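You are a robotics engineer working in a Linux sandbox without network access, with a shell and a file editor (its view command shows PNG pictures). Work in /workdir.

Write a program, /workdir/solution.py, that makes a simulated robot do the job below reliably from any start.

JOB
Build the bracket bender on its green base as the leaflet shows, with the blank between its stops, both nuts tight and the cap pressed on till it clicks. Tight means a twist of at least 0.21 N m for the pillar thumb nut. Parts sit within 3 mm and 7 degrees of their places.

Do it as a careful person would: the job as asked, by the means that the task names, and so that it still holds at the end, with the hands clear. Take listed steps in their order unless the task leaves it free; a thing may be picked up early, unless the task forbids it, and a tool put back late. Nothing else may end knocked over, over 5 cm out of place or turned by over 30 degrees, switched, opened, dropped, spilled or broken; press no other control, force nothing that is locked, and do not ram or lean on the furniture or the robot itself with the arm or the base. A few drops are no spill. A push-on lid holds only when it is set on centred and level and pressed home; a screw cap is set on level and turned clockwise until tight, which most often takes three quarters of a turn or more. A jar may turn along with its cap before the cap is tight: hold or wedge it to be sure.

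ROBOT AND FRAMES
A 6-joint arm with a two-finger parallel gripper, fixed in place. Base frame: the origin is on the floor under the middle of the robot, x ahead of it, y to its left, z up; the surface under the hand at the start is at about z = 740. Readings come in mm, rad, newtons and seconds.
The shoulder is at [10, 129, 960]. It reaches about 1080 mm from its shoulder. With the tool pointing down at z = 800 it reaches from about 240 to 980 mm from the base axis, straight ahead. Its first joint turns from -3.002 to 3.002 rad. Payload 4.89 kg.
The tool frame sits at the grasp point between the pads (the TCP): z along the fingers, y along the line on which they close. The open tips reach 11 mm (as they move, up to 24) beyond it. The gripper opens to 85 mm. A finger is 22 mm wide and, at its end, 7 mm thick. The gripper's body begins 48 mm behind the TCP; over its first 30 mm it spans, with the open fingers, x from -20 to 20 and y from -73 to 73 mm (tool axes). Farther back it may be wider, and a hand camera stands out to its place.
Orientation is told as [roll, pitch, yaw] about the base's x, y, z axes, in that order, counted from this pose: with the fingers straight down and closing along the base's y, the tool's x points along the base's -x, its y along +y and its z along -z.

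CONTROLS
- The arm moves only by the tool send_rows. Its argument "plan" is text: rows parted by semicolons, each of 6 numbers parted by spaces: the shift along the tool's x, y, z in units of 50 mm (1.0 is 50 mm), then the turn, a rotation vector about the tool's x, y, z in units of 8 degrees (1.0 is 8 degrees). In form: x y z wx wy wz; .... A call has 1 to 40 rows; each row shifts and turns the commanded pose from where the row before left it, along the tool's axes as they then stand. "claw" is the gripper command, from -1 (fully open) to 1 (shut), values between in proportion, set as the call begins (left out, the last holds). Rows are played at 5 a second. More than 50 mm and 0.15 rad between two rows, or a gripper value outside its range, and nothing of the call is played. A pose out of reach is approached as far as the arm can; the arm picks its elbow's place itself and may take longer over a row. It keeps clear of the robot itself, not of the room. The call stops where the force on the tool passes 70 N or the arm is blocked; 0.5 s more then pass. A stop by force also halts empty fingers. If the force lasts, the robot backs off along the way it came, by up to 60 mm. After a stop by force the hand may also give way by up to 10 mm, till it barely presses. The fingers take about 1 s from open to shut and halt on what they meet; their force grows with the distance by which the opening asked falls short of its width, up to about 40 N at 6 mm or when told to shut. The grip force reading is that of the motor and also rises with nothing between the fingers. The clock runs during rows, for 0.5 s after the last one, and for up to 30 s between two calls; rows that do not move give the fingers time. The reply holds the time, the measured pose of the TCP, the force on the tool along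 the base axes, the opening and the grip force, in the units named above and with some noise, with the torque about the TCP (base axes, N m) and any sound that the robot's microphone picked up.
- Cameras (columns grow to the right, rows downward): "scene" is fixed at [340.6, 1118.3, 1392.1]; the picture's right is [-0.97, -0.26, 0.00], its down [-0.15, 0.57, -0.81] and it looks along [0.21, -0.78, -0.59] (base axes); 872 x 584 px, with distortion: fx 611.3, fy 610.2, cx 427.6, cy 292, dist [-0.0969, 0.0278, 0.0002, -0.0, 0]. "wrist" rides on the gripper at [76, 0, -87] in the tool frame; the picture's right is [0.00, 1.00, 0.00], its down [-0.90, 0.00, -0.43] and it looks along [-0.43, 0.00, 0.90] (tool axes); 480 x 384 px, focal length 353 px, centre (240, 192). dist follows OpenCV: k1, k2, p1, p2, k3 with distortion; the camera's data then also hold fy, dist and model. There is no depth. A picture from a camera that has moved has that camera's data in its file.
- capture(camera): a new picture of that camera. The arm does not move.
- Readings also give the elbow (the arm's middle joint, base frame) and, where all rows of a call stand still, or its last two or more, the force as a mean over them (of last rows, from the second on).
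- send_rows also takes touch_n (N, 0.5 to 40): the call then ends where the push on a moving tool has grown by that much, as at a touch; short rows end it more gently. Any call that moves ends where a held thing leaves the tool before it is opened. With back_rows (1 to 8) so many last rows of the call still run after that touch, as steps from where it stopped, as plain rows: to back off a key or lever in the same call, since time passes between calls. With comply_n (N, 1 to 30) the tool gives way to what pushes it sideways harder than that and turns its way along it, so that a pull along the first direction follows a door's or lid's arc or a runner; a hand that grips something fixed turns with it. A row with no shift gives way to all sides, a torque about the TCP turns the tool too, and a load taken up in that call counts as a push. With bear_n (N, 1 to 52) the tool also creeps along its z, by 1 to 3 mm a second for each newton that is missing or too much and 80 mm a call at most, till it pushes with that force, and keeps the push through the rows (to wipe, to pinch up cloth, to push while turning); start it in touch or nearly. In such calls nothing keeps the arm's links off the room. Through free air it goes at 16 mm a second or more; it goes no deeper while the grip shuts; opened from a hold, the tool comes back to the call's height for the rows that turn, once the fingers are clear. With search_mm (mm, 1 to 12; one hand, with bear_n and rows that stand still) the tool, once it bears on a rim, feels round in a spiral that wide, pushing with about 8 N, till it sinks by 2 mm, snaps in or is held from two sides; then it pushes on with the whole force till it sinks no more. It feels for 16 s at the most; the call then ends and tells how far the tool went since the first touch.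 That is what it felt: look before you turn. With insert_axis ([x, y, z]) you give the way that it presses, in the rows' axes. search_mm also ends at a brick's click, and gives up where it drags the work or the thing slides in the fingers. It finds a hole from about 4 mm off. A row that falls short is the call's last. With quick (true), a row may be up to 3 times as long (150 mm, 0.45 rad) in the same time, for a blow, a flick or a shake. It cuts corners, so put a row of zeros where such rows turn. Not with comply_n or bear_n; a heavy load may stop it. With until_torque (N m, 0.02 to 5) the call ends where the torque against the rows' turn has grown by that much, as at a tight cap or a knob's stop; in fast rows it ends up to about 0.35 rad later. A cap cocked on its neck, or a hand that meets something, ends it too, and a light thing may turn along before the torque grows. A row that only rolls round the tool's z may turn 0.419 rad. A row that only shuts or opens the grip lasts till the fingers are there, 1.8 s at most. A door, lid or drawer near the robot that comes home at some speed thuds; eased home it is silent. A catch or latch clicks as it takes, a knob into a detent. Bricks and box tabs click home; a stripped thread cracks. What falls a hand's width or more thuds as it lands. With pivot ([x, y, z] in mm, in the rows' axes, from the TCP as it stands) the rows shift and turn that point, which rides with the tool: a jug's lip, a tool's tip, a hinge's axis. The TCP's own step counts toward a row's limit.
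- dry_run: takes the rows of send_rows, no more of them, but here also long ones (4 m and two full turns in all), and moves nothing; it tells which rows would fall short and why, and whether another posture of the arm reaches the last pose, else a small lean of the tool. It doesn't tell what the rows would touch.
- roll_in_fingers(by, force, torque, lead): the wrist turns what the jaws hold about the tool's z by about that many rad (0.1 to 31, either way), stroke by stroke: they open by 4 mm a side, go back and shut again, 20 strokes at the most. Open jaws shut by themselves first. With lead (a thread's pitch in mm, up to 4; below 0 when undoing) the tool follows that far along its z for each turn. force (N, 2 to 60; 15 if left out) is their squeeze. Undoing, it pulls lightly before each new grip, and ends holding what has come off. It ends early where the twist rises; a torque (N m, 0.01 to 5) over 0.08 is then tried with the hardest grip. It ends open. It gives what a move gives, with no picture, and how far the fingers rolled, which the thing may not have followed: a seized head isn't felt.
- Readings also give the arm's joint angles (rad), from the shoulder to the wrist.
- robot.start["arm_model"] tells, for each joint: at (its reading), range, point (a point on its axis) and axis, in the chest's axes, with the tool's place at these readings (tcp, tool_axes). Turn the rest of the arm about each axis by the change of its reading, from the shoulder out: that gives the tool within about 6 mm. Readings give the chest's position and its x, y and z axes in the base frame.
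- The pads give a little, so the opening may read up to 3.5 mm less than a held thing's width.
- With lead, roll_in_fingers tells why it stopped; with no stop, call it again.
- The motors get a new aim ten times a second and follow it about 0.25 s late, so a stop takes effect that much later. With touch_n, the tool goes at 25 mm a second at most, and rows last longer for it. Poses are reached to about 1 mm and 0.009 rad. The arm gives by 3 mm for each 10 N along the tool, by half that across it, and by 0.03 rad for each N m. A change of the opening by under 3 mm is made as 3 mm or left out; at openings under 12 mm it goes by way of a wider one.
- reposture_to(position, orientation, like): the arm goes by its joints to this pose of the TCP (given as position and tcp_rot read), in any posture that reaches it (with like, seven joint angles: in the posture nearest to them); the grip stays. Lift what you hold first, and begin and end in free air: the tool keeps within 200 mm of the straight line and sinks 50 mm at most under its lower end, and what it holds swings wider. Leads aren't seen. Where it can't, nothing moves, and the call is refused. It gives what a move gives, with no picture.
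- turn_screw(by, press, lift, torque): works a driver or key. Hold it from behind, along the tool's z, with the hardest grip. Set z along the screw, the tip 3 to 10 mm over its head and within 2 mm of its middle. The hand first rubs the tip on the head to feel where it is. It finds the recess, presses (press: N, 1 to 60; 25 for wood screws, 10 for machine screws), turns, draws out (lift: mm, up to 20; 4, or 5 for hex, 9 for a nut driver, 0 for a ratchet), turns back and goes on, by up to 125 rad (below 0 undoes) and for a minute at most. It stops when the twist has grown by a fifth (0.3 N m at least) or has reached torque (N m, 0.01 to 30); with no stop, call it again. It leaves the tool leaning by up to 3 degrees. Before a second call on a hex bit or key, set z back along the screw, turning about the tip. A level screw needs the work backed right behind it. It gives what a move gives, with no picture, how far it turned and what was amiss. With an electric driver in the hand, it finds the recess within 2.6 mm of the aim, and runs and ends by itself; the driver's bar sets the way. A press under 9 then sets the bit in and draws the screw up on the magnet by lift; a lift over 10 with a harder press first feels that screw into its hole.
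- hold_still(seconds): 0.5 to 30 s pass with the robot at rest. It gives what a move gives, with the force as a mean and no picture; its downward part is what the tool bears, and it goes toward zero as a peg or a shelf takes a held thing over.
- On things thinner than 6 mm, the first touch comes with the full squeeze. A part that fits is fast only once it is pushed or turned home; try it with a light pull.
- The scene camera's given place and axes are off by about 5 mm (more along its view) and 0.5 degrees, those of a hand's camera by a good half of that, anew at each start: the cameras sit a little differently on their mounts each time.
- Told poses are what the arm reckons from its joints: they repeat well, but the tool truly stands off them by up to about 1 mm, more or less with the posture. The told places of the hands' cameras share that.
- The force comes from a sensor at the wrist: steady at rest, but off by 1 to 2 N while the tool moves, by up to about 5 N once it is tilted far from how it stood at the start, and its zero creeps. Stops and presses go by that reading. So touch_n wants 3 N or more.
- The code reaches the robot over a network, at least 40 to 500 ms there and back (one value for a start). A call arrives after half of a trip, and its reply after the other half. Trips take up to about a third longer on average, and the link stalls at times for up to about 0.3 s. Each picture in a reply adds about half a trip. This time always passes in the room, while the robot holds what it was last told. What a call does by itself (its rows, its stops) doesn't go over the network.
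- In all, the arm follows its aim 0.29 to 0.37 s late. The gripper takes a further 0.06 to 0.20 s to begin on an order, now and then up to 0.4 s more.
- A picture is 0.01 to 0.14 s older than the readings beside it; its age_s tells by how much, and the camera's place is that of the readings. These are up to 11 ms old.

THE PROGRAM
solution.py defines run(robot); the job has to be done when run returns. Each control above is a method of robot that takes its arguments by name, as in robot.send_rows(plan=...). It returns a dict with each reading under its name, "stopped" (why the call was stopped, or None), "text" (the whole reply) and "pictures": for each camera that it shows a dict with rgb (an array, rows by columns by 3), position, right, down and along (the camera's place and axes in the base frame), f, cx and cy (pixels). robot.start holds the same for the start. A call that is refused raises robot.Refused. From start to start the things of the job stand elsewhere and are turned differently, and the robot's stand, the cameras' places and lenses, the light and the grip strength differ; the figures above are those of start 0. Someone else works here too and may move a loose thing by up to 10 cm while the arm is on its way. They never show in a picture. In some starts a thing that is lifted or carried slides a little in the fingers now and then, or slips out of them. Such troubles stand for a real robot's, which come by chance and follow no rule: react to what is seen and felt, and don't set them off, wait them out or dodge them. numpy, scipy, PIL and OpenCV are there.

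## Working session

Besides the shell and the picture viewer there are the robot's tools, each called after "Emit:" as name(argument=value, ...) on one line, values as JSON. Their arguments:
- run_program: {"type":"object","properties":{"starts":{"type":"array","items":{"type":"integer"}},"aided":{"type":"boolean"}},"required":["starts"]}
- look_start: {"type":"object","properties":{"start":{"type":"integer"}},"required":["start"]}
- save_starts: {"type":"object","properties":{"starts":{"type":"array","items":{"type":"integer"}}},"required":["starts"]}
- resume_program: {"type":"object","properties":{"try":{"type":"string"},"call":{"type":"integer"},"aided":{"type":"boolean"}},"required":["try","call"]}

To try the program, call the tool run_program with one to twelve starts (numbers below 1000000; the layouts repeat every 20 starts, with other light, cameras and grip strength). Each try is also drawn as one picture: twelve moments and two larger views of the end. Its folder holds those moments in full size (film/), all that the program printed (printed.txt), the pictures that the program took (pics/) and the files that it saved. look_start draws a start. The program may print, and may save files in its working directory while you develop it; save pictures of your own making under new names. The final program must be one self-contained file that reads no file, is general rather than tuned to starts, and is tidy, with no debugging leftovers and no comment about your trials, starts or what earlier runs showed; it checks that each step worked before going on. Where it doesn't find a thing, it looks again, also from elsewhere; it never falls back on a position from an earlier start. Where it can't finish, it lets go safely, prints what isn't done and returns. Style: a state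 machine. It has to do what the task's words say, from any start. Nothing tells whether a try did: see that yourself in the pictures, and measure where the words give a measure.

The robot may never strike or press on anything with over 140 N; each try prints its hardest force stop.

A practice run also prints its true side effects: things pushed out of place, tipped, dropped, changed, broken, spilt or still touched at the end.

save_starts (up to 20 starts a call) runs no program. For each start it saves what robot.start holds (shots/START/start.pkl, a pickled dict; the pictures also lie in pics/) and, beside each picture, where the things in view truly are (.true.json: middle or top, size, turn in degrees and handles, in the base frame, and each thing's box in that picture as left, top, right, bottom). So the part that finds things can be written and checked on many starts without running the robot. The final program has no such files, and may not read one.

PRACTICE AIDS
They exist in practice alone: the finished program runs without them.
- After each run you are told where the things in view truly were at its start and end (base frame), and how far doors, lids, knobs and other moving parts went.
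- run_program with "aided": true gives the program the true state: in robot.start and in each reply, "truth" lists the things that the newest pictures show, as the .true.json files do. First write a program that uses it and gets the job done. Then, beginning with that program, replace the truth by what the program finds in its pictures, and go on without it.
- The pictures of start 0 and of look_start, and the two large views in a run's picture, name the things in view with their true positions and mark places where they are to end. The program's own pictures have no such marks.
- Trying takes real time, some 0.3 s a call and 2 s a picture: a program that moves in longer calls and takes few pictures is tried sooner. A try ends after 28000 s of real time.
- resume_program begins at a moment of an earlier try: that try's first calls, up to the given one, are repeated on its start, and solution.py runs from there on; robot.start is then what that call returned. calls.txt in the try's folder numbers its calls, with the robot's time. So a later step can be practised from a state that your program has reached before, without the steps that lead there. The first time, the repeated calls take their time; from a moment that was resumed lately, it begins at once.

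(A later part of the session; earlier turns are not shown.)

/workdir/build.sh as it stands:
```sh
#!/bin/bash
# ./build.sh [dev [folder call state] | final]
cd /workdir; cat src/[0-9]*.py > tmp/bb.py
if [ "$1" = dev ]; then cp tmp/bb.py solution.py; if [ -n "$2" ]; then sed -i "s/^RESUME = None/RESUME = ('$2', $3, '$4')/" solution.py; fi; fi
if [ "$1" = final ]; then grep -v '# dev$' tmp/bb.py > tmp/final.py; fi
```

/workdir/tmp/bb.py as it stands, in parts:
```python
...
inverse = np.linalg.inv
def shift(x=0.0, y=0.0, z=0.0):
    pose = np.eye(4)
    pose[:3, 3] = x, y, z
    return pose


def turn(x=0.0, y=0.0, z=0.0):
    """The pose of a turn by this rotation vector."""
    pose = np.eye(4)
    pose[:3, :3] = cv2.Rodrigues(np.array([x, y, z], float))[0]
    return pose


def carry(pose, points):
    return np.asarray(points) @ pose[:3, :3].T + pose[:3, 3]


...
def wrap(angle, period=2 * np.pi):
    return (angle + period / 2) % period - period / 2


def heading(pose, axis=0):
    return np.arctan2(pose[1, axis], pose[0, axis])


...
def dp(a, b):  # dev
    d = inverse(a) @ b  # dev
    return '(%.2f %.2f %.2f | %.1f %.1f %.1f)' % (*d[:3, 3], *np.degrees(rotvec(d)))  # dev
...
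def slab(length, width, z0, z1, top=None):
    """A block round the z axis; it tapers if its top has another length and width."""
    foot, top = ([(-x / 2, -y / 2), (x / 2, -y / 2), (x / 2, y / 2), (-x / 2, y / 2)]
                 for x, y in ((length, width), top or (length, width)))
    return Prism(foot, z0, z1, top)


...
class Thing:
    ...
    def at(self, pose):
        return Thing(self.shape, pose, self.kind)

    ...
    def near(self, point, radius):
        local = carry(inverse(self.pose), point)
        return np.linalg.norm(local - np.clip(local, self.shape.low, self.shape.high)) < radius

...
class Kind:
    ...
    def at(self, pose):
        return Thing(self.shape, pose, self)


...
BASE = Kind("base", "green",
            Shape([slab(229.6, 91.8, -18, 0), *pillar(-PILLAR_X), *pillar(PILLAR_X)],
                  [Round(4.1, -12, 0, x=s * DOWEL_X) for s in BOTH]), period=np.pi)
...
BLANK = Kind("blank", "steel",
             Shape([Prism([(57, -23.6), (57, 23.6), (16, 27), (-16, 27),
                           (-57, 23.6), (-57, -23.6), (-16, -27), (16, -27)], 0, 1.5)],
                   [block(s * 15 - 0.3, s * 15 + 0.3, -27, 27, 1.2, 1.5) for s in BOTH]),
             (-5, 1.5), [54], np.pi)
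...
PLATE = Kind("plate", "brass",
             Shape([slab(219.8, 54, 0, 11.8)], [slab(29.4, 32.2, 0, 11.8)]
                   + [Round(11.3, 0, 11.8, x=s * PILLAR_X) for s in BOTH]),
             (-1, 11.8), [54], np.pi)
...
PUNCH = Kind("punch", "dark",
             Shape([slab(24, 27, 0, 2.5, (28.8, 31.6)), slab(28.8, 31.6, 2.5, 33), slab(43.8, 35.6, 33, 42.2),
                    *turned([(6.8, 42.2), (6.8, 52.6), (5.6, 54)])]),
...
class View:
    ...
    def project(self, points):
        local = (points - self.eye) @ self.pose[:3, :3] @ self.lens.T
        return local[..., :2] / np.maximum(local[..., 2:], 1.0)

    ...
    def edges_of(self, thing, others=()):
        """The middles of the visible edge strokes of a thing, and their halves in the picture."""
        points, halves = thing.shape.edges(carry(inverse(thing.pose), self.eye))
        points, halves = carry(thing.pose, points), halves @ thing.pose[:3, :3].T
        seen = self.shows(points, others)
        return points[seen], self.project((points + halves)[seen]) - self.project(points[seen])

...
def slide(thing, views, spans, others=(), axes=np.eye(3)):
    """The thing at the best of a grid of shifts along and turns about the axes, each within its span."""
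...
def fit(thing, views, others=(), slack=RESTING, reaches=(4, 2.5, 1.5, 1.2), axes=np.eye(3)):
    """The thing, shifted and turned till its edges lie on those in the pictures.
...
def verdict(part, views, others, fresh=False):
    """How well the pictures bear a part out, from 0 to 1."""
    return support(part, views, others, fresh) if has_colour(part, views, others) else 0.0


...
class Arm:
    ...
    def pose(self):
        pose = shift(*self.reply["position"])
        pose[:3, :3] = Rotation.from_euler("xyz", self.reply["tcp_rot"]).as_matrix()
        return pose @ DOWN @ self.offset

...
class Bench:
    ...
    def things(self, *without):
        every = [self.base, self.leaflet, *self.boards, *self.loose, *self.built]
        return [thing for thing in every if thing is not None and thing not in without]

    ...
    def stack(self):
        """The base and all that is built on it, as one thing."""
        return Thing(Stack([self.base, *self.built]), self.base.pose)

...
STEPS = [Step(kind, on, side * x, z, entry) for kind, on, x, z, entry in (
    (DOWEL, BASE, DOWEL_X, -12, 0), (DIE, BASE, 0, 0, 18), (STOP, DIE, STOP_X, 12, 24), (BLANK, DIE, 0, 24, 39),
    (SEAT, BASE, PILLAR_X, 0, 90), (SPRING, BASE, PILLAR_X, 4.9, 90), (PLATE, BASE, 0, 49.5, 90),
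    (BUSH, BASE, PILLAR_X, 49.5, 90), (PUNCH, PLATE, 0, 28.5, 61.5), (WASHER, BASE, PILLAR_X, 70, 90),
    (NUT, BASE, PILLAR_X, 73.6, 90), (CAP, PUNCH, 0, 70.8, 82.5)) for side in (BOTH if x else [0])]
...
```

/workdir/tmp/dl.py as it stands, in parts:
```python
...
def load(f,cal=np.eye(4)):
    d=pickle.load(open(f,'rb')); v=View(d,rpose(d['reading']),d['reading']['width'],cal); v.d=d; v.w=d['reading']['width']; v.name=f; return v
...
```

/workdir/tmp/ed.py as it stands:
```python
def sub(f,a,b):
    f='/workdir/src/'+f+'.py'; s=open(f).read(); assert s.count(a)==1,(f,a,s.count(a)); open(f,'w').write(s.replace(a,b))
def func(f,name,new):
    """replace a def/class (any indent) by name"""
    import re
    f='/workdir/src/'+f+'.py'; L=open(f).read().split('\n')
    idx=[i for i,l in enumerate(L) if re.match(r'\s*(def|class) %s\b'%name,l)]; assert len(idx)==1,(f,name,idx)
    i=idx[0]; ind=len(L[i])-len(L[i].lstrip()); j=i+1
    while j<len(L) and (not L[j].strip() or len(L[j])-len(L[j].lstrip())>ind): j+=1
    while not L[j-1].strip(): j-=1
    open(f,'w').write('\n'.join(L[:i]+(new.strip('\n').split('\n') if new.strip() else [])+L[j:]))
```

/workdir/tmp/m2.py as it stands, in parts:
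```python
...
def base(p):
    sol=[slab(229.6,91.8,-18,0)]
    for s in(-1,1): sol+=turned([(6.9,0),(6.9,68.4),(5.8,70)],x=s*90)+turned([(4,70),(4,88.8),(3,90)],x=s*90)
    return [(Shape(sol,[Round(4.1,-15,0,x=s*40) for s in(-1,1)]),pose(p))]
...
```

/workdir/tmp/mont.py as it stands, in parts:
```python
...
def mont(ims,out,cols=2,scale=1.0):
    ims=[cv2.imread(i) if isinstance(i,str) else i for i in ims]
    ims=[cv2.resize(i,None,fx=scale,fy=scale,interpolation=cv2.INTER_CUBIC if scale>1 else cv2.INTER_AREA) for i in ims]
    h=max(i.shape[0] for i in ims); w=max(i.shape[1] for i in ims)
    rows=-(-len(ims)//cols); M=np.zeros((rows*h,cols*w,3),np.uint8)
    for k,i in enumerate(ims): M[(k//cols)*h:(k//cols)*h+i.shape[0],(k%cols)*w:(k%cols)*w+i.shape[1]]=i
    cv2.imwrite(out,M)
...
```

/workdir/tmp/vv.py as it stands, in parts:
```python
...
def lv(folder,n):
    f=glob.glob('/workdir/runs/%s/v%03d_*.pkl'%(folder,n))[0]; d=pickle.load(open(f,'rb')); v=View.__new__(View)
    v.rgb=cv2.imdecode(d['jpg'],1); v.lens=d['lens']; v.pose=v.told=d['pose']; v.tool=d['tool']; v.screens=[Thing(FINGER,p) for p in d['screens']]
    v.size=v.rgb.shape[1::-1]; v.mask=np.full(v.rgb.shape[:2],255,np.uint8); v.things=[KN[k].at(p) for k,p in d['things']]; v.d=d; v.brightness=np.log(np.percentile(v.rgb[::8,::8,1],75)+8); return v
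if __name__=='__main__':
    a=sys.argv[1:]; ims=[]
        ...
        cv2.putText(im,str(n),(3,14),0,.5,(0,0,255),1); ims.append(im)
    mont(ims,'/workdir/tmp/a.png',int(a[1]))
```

```bash
cd /workdir/tmp; cat > t51.py <<'E'
from vv import *
ims=[]
for a in sys.argv[2:]:
    f,n=a.split(':'); v=lv('%s_start%s'%tuple(f.split('_')),int(n)); t=v.things[-1]
    p=v.project(v.edges_of(t)[0]); lo=np.maximum(p.min(0)-15,0).astype(int); hi=(p.max(0)+15).astype(int)
    k=float(sys.argv[1])/max(hi-lo); 
    im=cv2.resize(v.rgb[lo[1]:hi[1],lo[0]:hi[0],::-1],None,fx=k,fy=k,interpolation=cv2.INTER_CUBIC)
    for q in (p-lo+.5)*k-.5: cv2.circle(im,(int(round(q[0])),int(round(q[1]))),1,(255,0,255),-1)
    ims.append(im)
mont(ims,'/workdir/tmp/a.png',2 if len(ims)<5 else 3)
E
python t51.py 750 018_79:20 018_79:58 018_71:39 018_71:67
```

```text
(no output)
```

View /workdir/tmp/a.png

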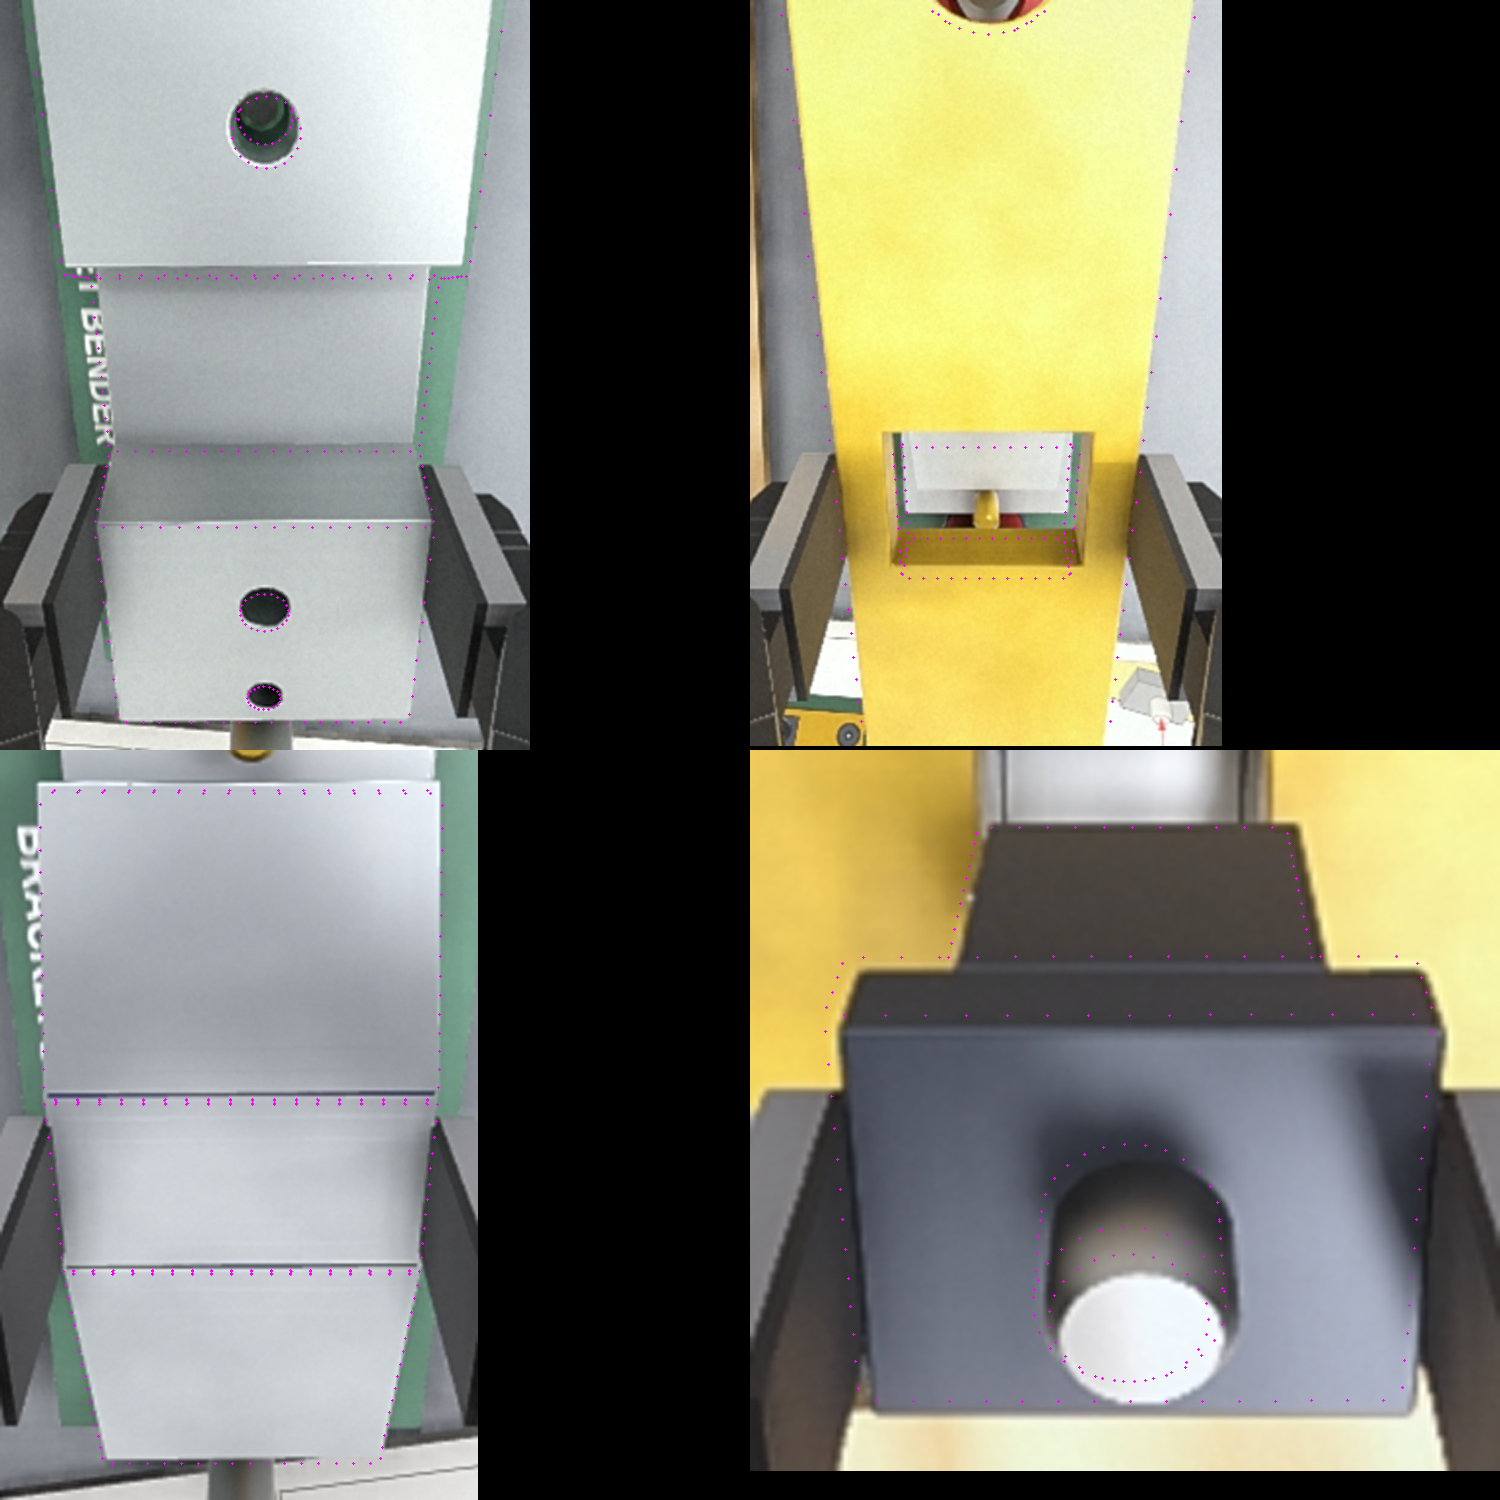

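```bash
cd /workdir/tmp; cat > t52.py <<'E'
# ortho of top face of part from its aim views
from vv import *
import re
def views(kind,tag,runs='01[78]'):
    for f in sorted(glob.glob('/workdir/runs/%s_start*'%runs)):
        for p in sorted(glob.glob(f+'/v*_%s.pkl'%tag)):
            d=pickle.load(open(p,'rb'))
            if d['things'][-1][0]==kind: yield os.path.basename(f),lv(os.path.basename(f),int(os.path.basename(p)[1:4]))
def ortho(v,pose,z,xr,yr,k):
    X,Y=np.meshgrid(np.arange(xr[0],xr[1],1/k),np.arange(yr[0],yr[1],1/k))
    P=carry(pose,np.stack([X,Y,0*X+z],-1).reshape(-1,3)); q=np.float32(v.project(P)).reshape(*X.shape,2)
    im=cv2.remap(v.rgb[:,:,::-1].copy(),q,None,cv2.INTER_CUBIC)
    for x in range(int(np.ceil(xr[0]/10))*10,int(xr[1]),10):
        for y in range(int(np.ceil(yr[0]/10))*10,int(yr[1]),10): cv2.circle(im,(int((x-xr[0])*k),int((y-yr[0])*k)),1,(255,0,255),-1)
    return im
if __name__=='__main__':
    ims=[]
    for f,v in list(views('plate','aim'))[:8]:
        t=v.things[-1]; pose=t.pose
        if carry(inverse(pose),v.eye)[0]<0: pose=pose@turn(z=np.pi)
        im=ortho(v,pose,11.8,(-30,115),(-32,32),5); cv2.putText(im,f,(3,14),0,.5,(0,0,255),1); ims.append(im)
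    mont(ims,'/workdir/tmp/a.png',2)
E
python t52.py
```

```text
(no output)
```

View /workdir/tmp/a.png

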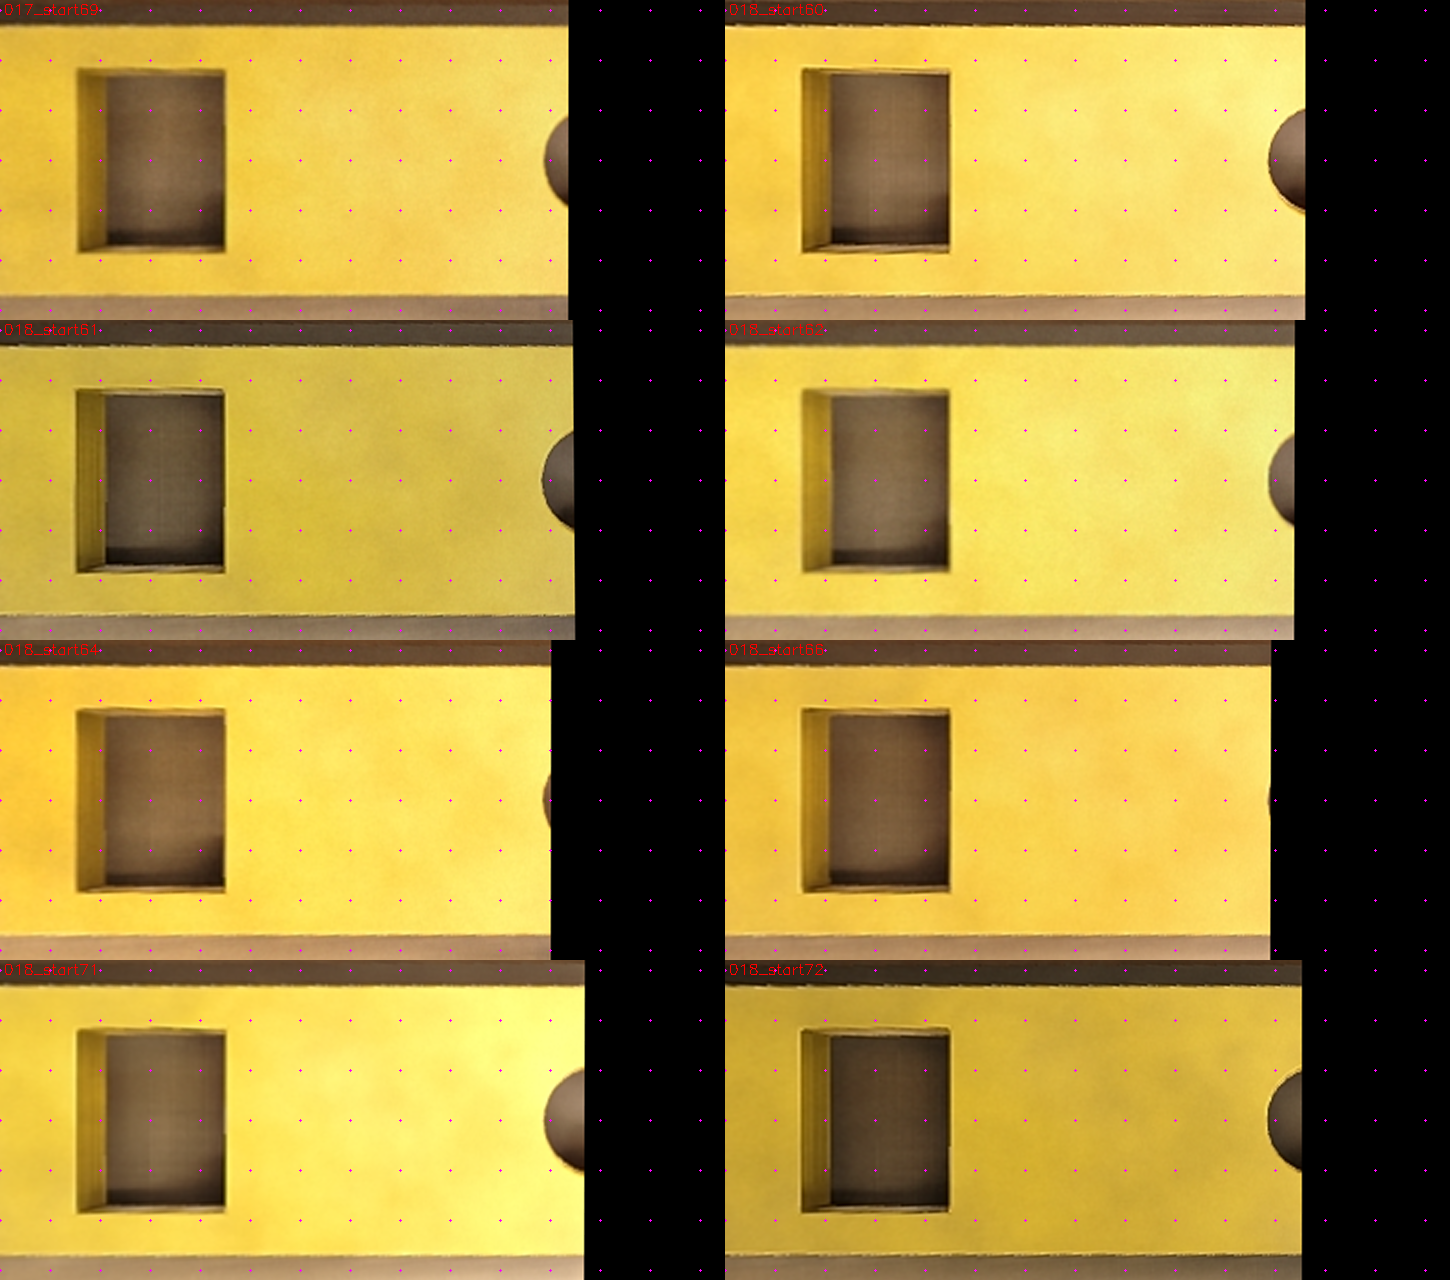

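```bash
cd /workdir/tmp; cat > t53.py <<'E'
from t52 import *
def crop(v,t,size,others=(),m=8):
    p=v.project(v.edges_of(t,others)[0]); lo=np.maximum(p.min(0)-m,0).astype(int); hi=(p.max(0)+m).astype(int)
    k=size/max(hi-lo); 
    im=cv2.resize(v.rgb[lo[1]:hi[1],lo[0]:hi[0],::-1],None,fx=k,fy=k,interpolation=cv2.INTER_CUBIC)
    for q in (p-lo+.5)*k-.5: cv2.circle(im,(int(round(q[0])),int(round(q[1]))),1,(255,0,255),-1)
    return im
if __name__=='__main__':
    ims=[]
    for a in sys.argv[4:]:
        k,tag,n=a.split(':'); k=k.replace('_',' ')
        f,v=[x for x in views(k,tag,'018') if x[0].endswith(sys.argv[3])][int(n)]
        t=KN[k].at(v.things[-1].pose); others=v.things[:-1]
        t=fit(t,[v],others,slack=(1,1,.02,.001,.001,.02),reaches=(3,2,1.5,1.2))
        ims.append(crop(v,t,float(sys.argv[1]),others))
    mont(ims,'/workdir/tmp/a.png',int(sys.argv[2]))
E
python t53.py 480 3 60 punch:aim:0 punch:check:0 die:aim:0 cap:aim:0 nut:aim:0 bush:aim:0 spring:aim:0 stop:aim:0 dowel:aim:0
```

```text
(no output)
```

View /workdir/tmp/a.png

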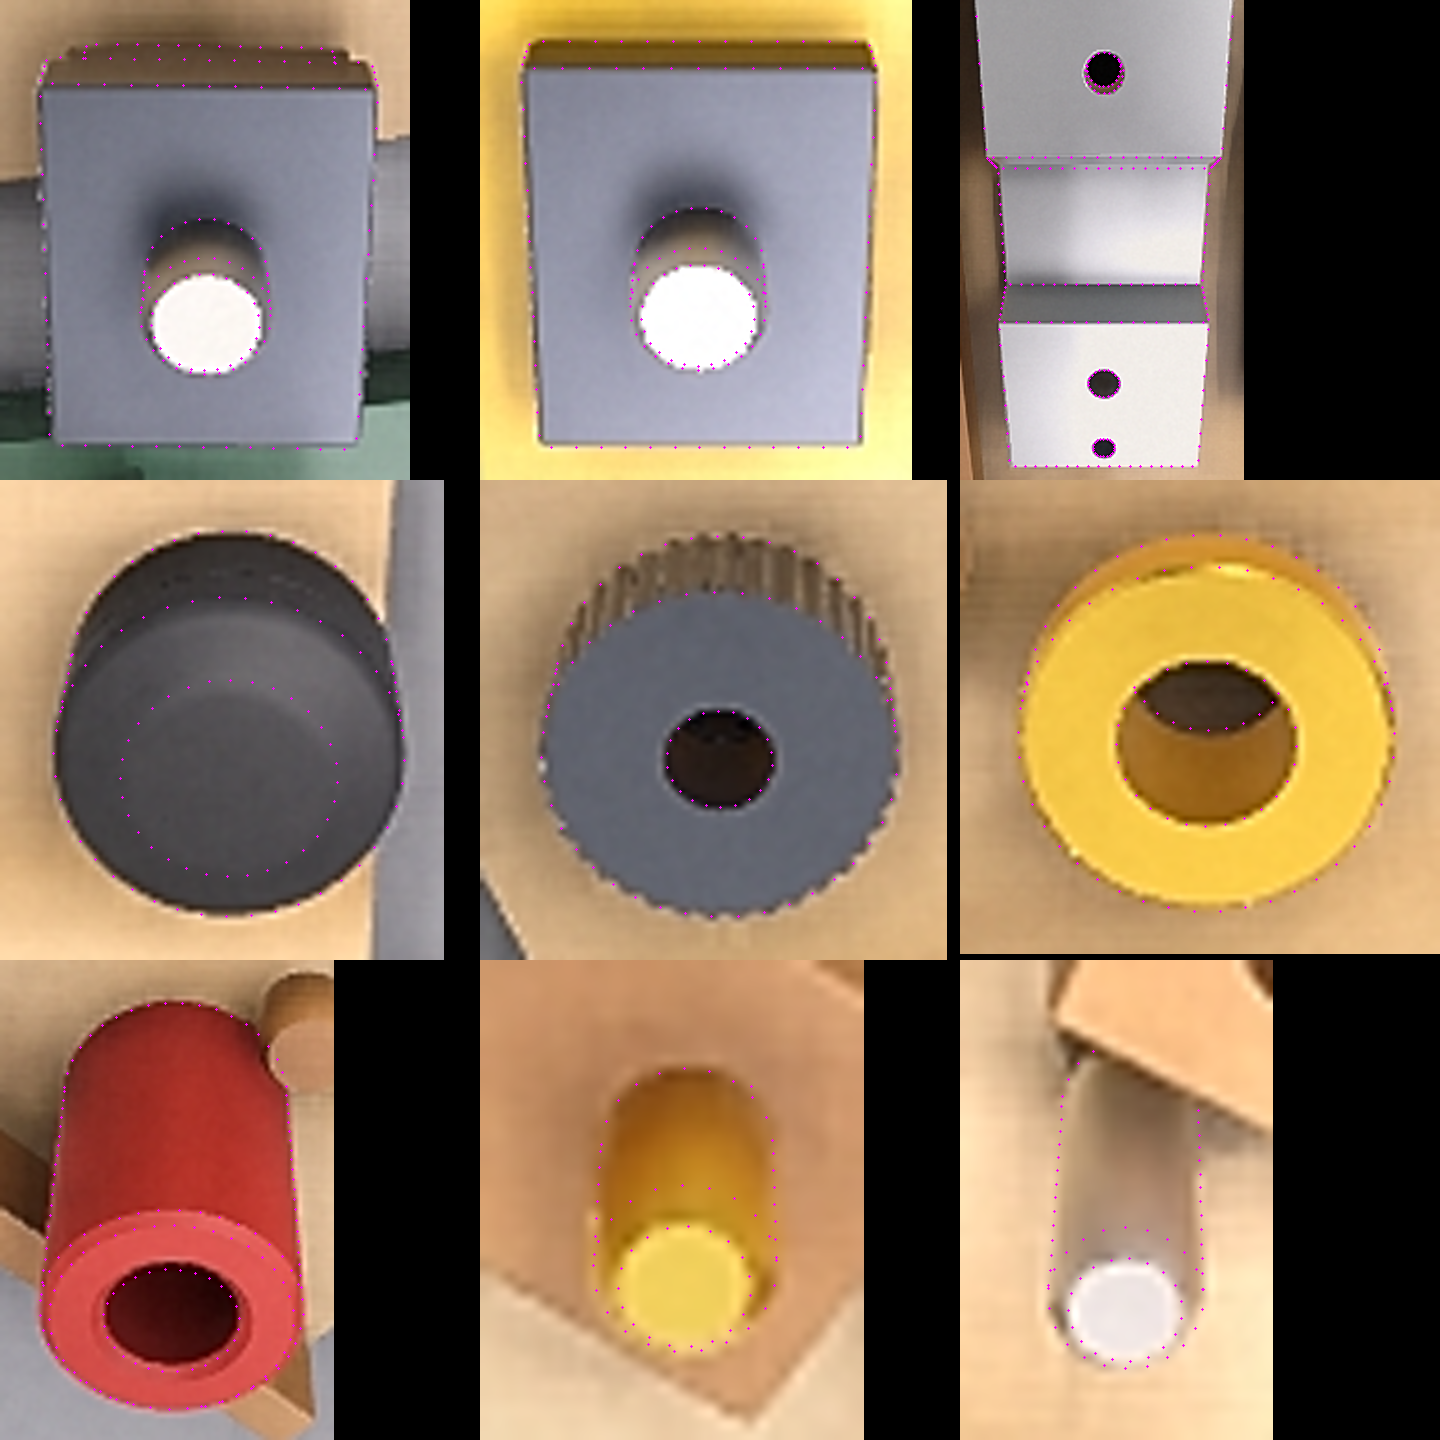

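```bash
cd /workdir/tmp; python - <<'E'
from ed import *
sub('20_kit','slab(29.4, 32.2, 0, 11.8)','slab(29.6, 36.6, 0, 11.8)')
sub('20_kit','slab(24, 27, 0, 2.5, (28.8, 31.6)), slab(28.8, 31.6, 2.5, 33)','slab(24, 31, 0, 2.5, (28.8, 35.6)), slab(28.8, 35.6, 2.5, 33)')
E
cd ..; ./build.sh; cd tmp; cat > t54.py <<'E'
from t52 import *
for kind in sys.argv[1:]:
  for f,v in views(kind,'check','018'):
    others=v.things[:-1]; base=[t for t in others if t.kind is BASE][0]; old=v.things[-1]; K=old.kind
    st=[s for s in STEPS if s.kind is K][0]
    guide=next((t.pose for t in others if t.kind is st.on and t.near(base.middle,60)),base.pose)
    x,y,_=carry(inverse(base.pose)@guide,[st.x,0,0]); pl=base.pose@shift(x,y,st.z)@turn(z=wrap(heading(guide)-heading(base.pose),np.pi))
    place=K.at(pl); play=5 if K in (PLATE,BLANK) else 0
    lv_=fit(slide(place,[v],(play,play,0,0,0,play/100),others),[v],others,slack=(1,1,.3,.002,.002,.02))
    fr=fit(lv_,[v],others,slack=(2,2,3,.05,.05,.02))
    ra=slide(place.at(shift(z=22)@place.pose),[v],(0,0,22,0,0,0),others); ra=fit(ra,[v],others,slack=(1,1,3,.05,.05,.02))
    print(f[-2:],kind,'%.2f'%verdict(lv_,[v],others),dp(pl,lv_.pose),'free %.2f'%verdict(fr,[v],others),dp(pl,fr.pose),'raised %.2f %.1f'%(verdict(ra,[v],others),(ra.hull-place.hull)[:,2].max()))
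E
python t54.py plate blank die
```

```text
60 plate 0.62 (-1.63 0.37 0.22 | -0.0 -0.0 2.6) free 0.64 (-1.56 0.34 0.50 | -1.2 -0.2 2.7) raised 0.33 6.9
60 plate 0.65 (-0.65 0.36 0.06 | -0.0 0.0 2.6) free 0.65 (-0.65 0.33 0.09 | -0.0 0.1 2.6) raised 0.39 1.5
61 plate 0.65 (0.18 -0.03 -0.08 | -0.0 -0.0 0.0) free 0.65 (0.18 -0.07 -0.15 | -0.1 0.0 0.0) raised 0.58 1.4
62 plate 0.58 (-1.13 0.37 0.50 | -0.0 -0.0 0.2) free 0.59 (-1.24 0.39 0.85 | 0.2 -0.0 0.2) raised 0.52 4.1
64 plate 0.58 (-0.29 -0.08 0.32 | -0.0 -0.0 -0.3) free 0.59 (-0.38 -0.11 0.56 | -0.1 0.0 -0.3) raised 0.55 3.2
66 plate 0.58 (0.82 1.26 0.25 | 0.0 -0.1 -0.4) free 0.58 (0.62 1.27 0.51 | 0.3 -0.1 -0.3) raised 0.48 5.7
71 plate 0.64 (0.31 -0.40 0.31 | -0.0 0.1 0.3) free 0.64 (0.38 -0.43 0.46 | -0.3 0.1 0.3) raised 0.58 2.2
72 plate 0.61 (-4.19 4.35 0.39 | 0.0 -0.1 0.0) free 0.62 (-4.29 4.37 0.62 | 0.3 -0.1 0.0) raised 0.29 25.2
72 plate 0.58 (-4.17 4.73 0.11 | -0.0 0.0 -0.0) free 0.58 (-4.17 4.67 0.15 | -0.6 0.2 -0.1) raised 0.22 10.5
72 plate 0.58 (-3.93 4.34 0.28 | -0.0 -0.0 -0.0) free 0.59 (-4.10 4.39 0.79 | -1.0 0.1 -0.1) raised 0.21 2.6
72 plate 0.58 (-4.06 4.86 0.37 | -0.0 0.0 0.0) free 0.59 (-4.03 4.84 0.54 | -0.7 0.2 -0.0) raised 0.18 13.9
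72 plate 0.57 (-4.11 4.26 0.15 | -0.0 -0.0 0.0) free 0.58 (-4.21 4.29 0.53 | -1.1 0.2 -0.1) raised 0.22 3.6
74 plate 0.00 (0.16 -1.08 0.36 | 0.0 -0.0 0.3) free 0.00 (0.04 -1.05 0.72 | 0.2 0.1 0.3) raised 0.00 1.2
74 plate 0.63 (0.66 -1.24 0.20 | 0.0 0.1 0.2) free 0.63 (0.69 -1.22 0.27 | 0.2 0.2 0.2) raised 0.53 3.6
74 plate 0.61 (0.65 -1.20 0.12 | 0.0 -0.0 0.3) free 0.62 (0.64 -1.17 0.18 | 0.3 0.0 0.3) raised 0.56 1.7
75 plate 0.60 (0.58 0.10 0.28 | -0.0 0.1 0.2) free 0.60 (0.63 0.08 0.37 | -0.0 0.1 0.2) raised 0.53 2.4
79 plate 0.00 (-0.84 -0.42 0.26 | -0.0 0.0 -0.1) free 0.00 (-0.93 -0.46 0.54 | -0.3 0.2 -0.1) raised 0.00 2.9
79 plate 0.78 (-0.37 -0.36 0.27 | 0.0 0.0 -0.1) free 0.79 (-0.36 -0.36 0.32 | 0.0 0.0 -0.1) raised 0.79 0.5
79 plate 0.70 (-0.46 -0.49 0.24 | -0.0 -0.0 -0.1) free 0.71 (-0.49 -0.52 0.33 | -0.7 -0.1 -0.1) raised 0.68 2.1
60 blank 0.71 (-0.25 -1.44 -0.03 | 0.0 -0.0 -0.2) free 0.74 (-0.23 -1.37 -0.38 | -0.4 -0.2 0.1) raised 0.68 1.4
61 blank 0.76 (-0.06 -0.75 -0.05 | 0.0 -0.0 -0.8) free 0.86 (-0.01 -0.34 0.19 | 0.1 -0.2 -0.2) raised 0.80 1.5
62 blank 0.61 (0.51 -0.03 0.17 | -0.0 -0.0 -1.4) free 0.76 (0.10 0.44 1.01 | 0.3 0.2 -0.2) raised 0.68 3.3
64 blank 0.63 (-0.09 -3.39 0.22 | 0.0 -0.0 0.1) free 0.64 (-0.41 -3.25 1.06 | -0.3 0.4 -0.1) raised 0.68 2.2
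66 blank 0.80 (0.37 0.46 -0.02 | -0.0 -0.0 0.2) free 0.84 (0.39 0.32 -0.15 | 0.1 -0.1 -0.1) raised 0.76 1.5
71 blank 0.62 (-0.39 -0.41 0.05 | 0.0 -0.0 -1.8) free 0.76 (-0.02 0.52 1.00 | -0.4 -0.6 -0.7) raised 0.72 2.6
72 blank 0.69 (-0.16 0.17 0.09 | 0.0 0.0 -0.7) free 0.76 (-0.01 0.42 -0.11 | 0.8 0.0 0.0) raised 0.72 1.5
74 blank 0.41 (-0.16 -0.01 0.03 | 0.0 0.0 -1.3) free 0.43 (-0.35 0.14 0.73 | 1.4 0.6 -0.7) raised 0.47 2.3
75 blank 0.64 (-0.90 -0.67 0.07 | 0.0 -0.0 -1.3) free 0.81 (-0.71 0.18 0.62 | -0.5 -0.4 -0.1) raised 0.82 1.3
76 blank 0.43 (-0.86 -4.67 0.32 | -0.0 -0.0 0.5) free 0.67 (-2.92 -3.94 4.53 | -0.6 -1.3 0.7) raised 0.41 7.3
76 blank 0.66 (-3.21 -4.23 0.18 | -0.0 -0.0 1.0) free 0.82 (-2.28 -3.85 3.74 | -1.2 -3.5 1.2) raised 0.54 17.6
76 blank 0.52 (-1.09 -4.70 0.59 | -0.0 -0.0 0.3) free 0.74 (-1.82 -4.00 3.66 | -1.7 -2.6 0.9) raised 0.58 5.5
76 blank 0.65 (-3.00 -4.53 0.26 | -0.0 0.0 1.0) free 0.82 (-2.16 -4.15 3.56 | -1.3 -3.6 1.3) raised 0.53 17.4
76 blank 0.52 (-0.59 -4.04 0.43 | -0.0 -0.0 1.0) free 0.73 (-1.64 -3.79 3.73 | -1.4 -2.2 1.0) raised 0.59 8.1
79 blank 0.67 (0.10 -3.58 0.09 | 0.0 -0.0 -0.1) free 0.67 (0.08 -3.65 0.11 | 0.4 -0.1 0.0) raised 0.76 2.2
60 die 0.63 (-0.16 -0.26 -0.07 | -0.0 0.0 -0.0) free 0.63 (-0.15 -0.28 -0.12 | -0.1 -0.0 -0.0) raised 0.64 0.1
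61 die 0.80 (0.12 -0.62 -0.63 | 0.0 -0.0 0.2) free 0.81 (-0.08 -0.63 -0.95 | -0.0 0.1 0.2) raised 0.55 2.5
62 die 0.58 (-0.74 0.16 0.16 | 0.0 -0.1 0.1) free 0.58 (-0.73 0.19 0.14 | 0.1 -0.3 0.1) raised 0.57 0.4
64 die 0.62 (-0.16 -0.03 -0.09 | 0.0 -0.1 -0.1) free 0.61 (0.23 -0.14 -0.89 | -0.3 -0.8 -0.1) raised 0.61 0.1
66 die 0.62 (-0.73 0.36 -0.16 | -0.0 0.0 0.2) free 0.59 (-0.62 0.29 -0.50 | -0.3 -0.3 0.1) raised 0.59 -0.1
67 die 0.62 (0.03 -0.28 0.00 | -0.0 0.0 0.1) free 0.62 (-0.18 -0.29 -0.39 | 0.0 0.4 0.1) raised 0.62 0.3
71 die 0.62 (-0.05 -0.47 0.20 | 0.0 0.1 0.3) free 0.63 (-0.22 -0.40 -0.05 | 0.3 0.5 0.2) raised 0.62 0.7
72 die 0.62 (-0.43 -0.42 -0.05 | -0.0 -0.0 -0.0) free 0.60 (-0.29 -0.61 -0.42 | -0.5 -0.4 -0.0) raised 0.61 0.2
74 die 0.58 (-0.65 -0.47 -0.08 | -0.0 -0.0 0.3) free 0.59 (-0.63 -0.51 -0.15 | 0.0 -0.2 0.4) raised 0.58 0.1
75 die 0.64 (-0.10 0.12 0.07 | -0.0 0.1 0.2) free 0.63 (-0.35 0.11 -0.43 | -0.2 0.7 0.2) raised 0.63 0.5
76 die 0.16 (-0.20 0.09 0.05 | 0.0 -0.0 -0.5) free 0.19 (-1.43 0.07 3.29 | 0.1 2.2 -0.7) raised 0.31 45.7
76 die 0.29 (0.24 -0.72 -0.12 | -0.0 0.0 -0.0) free 0.32 (0.37 -1.82 -1.31 | -1.5 -0.6 0.1) raised 0.36 16.7
76 die 0.23 (-0.00 -0.66 -0.01 | 0.0 -0.0 -0.2) free 0.26 (-0.14 -1.83 0.17 | -2.7 1.1 -0.4) raised 0.33 11.3
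76 die 0.24 (0.01 -0.57 0.02 | 0.0 -0.0 0.2) free 0.30 (0.63 -1.83 0.53 | -3.1 -1.5 0.6) raised 0.36 15.0
76 die 0.22 (0.14 -0.90 -0.02 | 0.0 -0.0 -0.3) free 0.24 (0.39 -2.14 -0.49 | -2.4 -0.1 -0.2) raised 0.30 19.6
76 die 0.33 (-0.49 0.68 0.03 | 0.0 -0.0 -0.3) free 0.46 (-1.02 1.19 1.90 | 0.6 -0.8 -0.1) raised 0.43 10.2
76 die 0.51 (-1.00 0.57 0.62 | 0.0 0.0 -0.1) free 0.67 (-1.06 0.87 2.33 | 0.3 -1.8 0.0) raised 0.54 9.1
76 die 0.50 (-0.65 0.49 0.21 | -0.0 -0.0 -0.1) free 0.63 (-0.93 0.80 1.30 | 0.0 -0.8 0.1) raised 0.56 8.3
79 die 0.63 (-0.75 0.47 -0.15 | -0.0 -0.1 -0.1) free 0.63 (-0.65 0.45 -0.41 | -0.3 -0.5 -0.2) raised 0.62 0.1
```

```bash
cd /workdir/tmp; ls ../runs/018_start64 | grep -v '^v[0-9]'; cat > t55.py <<'E'
from t52 import *
ims=[]
for f,v in views('blank','check','018'):
    if f[-2:] in ('64','79','62','60'):
        base=[t for t in v.things if t.kind is BASE][0]; pose=base.pose
        if carry(inverse(pose),v.eye)[0]<0: pose=pose@turn(z=np.pi)
        im=ortho(v,pose,25,(-72,72),(-35,35),5); cv2.putText(im,f,(3,14),0,.5,(0,0,255),1); ims.append(im)
mont(ims,'/workdir/tmp/a.png',2)
E
python t55.py
```

```text
calls.pkl
calls.txt
film
film.png
first.pkl
log.txt
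pics
printed.txt
replies.txt
solution.py
states.pkl
```

View /workdir/tmp/a.png

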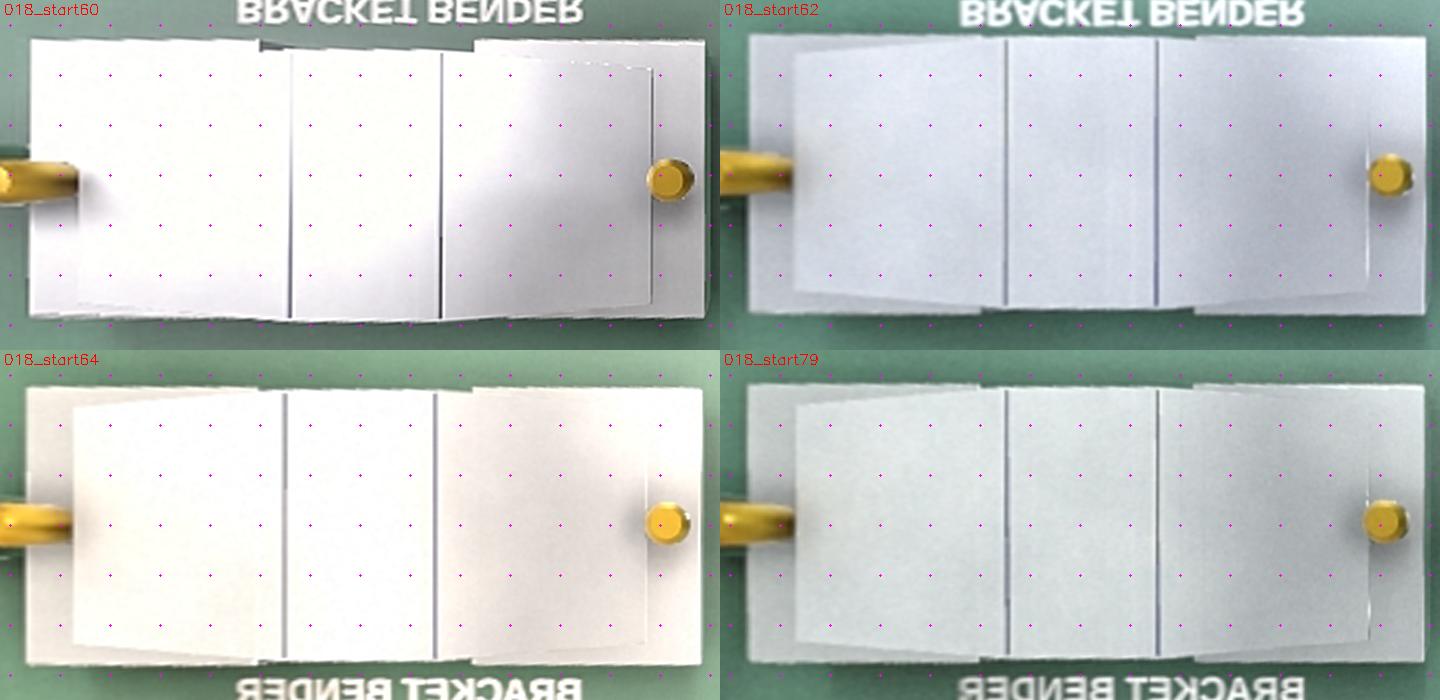

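```bash
cd /workdir; grep -n "TROUBLE\|HEARD\|study stop\|found stop\|venture\|study\]" runs/018_start67/log.txt | cut -c1-150 | head -24; cat tmp/t40.py; cat tmp/ts.py | head -30
```

```text
45:  found stop (541.8 270.4 762.3) L0.0 Y-86.9 0.58
58:  found stop (542.6 240.8 762.4) L0.0 Y-0.2 0.58
138:  HEARD thud stopped in row 7: the held thing left the tool; the commanded pose is now the measured one
139:TROUBLE the arm did not arrive (stopped in row 7: the held thing left the tool)
156:  found stop (573.2 205.1 743.7) L90.0 Y7.0 0.66
163:  study stop (541.7 270.5 763.0) L0.0 Y-86.9 0.65
164:  [v034 study]
165:  [v035 study]
197:  study stop (573.3 205.0 744.0) L90.0 Y7.8 0.69
198:  [v039 study]
199:  [v040 study]
201:TROUBLE there is no room to grip the stop
216:  found stop (573.8 204.3 743.6) L90.0 Y-168.5 0.55
223:  study stop (573.5 204.6 743.7) L90.0 Y7.3 0.68
224:  [v049 study]
225:  [v050 study]
227:TROUBLE there is no room to grip the stop
242:  found stop (573.9 204.3 743.8) L90.0 Y-168.5 0.54
249:  study stop (573.1 204.9 744.0) L90.0 Y8.1 0.71
250:  [v059 study]
251:  [v060 study]
253:TROUBLE there is no room to grip the stop
268:  found stop (573.6 204.1 743.6) L90.0 Y-168.5 0.55
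275:  study stop (573.4 204.9 744.0) L90.0 Y7.8 0.68
from ts import *
folder=sys.argv[1]; k=int(sys.argv[2]); kind=KN[sys.argv[3]]
b=state(folder,'choose',k); be=b.bench; P=b.planner
for part in [t for t in be.loose if t.kind is kind and lean(t.pose)>.1]:
  print(ps(part))
  for tilt in np.radians([60,75,90,105,120]):
    out=[]
    for tool,frame,width,pose in side_grips(part,tilt):
        if abs(tool[2,1])>.1: continue
        pts,wanted=hand_points(round(width+5)); W=carry(tool,pts)
        worst=min(((t.distance(W)-wanted).min(),t.kind.name,pts[(t.distance(W)-wanted).argmin()].round().tolist()) for t in be.things(part))
        out.append('%s%s%.1f %s%s'%('' if be.allows(tool) else 'X','' if holds(kind,frame,tool,width) else 'h',*worst))
    print(round(np.degrees(tilt)),out[::2])
# ts.py folder... : replay the first two scans offline (no close looks) and compare with the truth
from vv import *
import bb,re,collections
NAMES={'channel die':'die','scribed bracket blank':'blank','punch plate':'plate','forming punch':'punch','steel dowel':'dowel','blank stop':'stop','spring seat':'spring seat','urethane spring':'spring','guide bush':'bush','pillar washer':'washer'}
def truth(st):
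    txt=open('/workdir/tmp/survey.txt').read().split('== %d '%(st%20))[1].split('==')[0]
    return [(NAMES[m[1]],np.array(eval(m[2]))) for m in re.finditer(r'\n    ([a-z ]+) (\[[^\]]*\])',txt) if m[1] in NAMES]
class R: pass
def state(folder,name,k=0):
    f=open('/workdir/runs/%s/states.pkl'%folder,'rb')
    while True:
        n,s,d=pickle.load(f)
        if s==name:
            k-=1
            if k<0: break
    r=R(); r.start=pickle.load(open('/workdir/runs/%s/first.pkl'%folder,'rb')); b=Builder(r); memo={}
    for o,dd in zip((b,b.bench,b.arm),d):
        for a,v in dd.items(): setattr(o,a,unplain(v,memo))
    b.arm.can=lambda *a:True
    return b
if __name__=='__main__':
  verbose='-v' in sys.argv
  if not verbose: bb.log=lambda *a:None
  for folder in [a for a in sys.argv[1:] if a!='-v']:
    b=state(folder,'find_parts').bench; t0=time.time()
    S=[int(g.split('/v')[1][:3]) for g in sorted(glob.glob('../runs/%s/v*_scan.pkl'%folder))][:12]; asked=[]
    def look(p,dist,yaw=None,swing=0):
        if dist==290: return lv(folder,S.pop(0))
        asked.append(p); v=lv(folder,1); v.pose=shift(5000,0,0)@v.pose; return v
    b.look=look
```

```bash
cd /workdir/tmp; python vv.py 018_start67 2 1.5 39 40
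```

```text
(no output)
```

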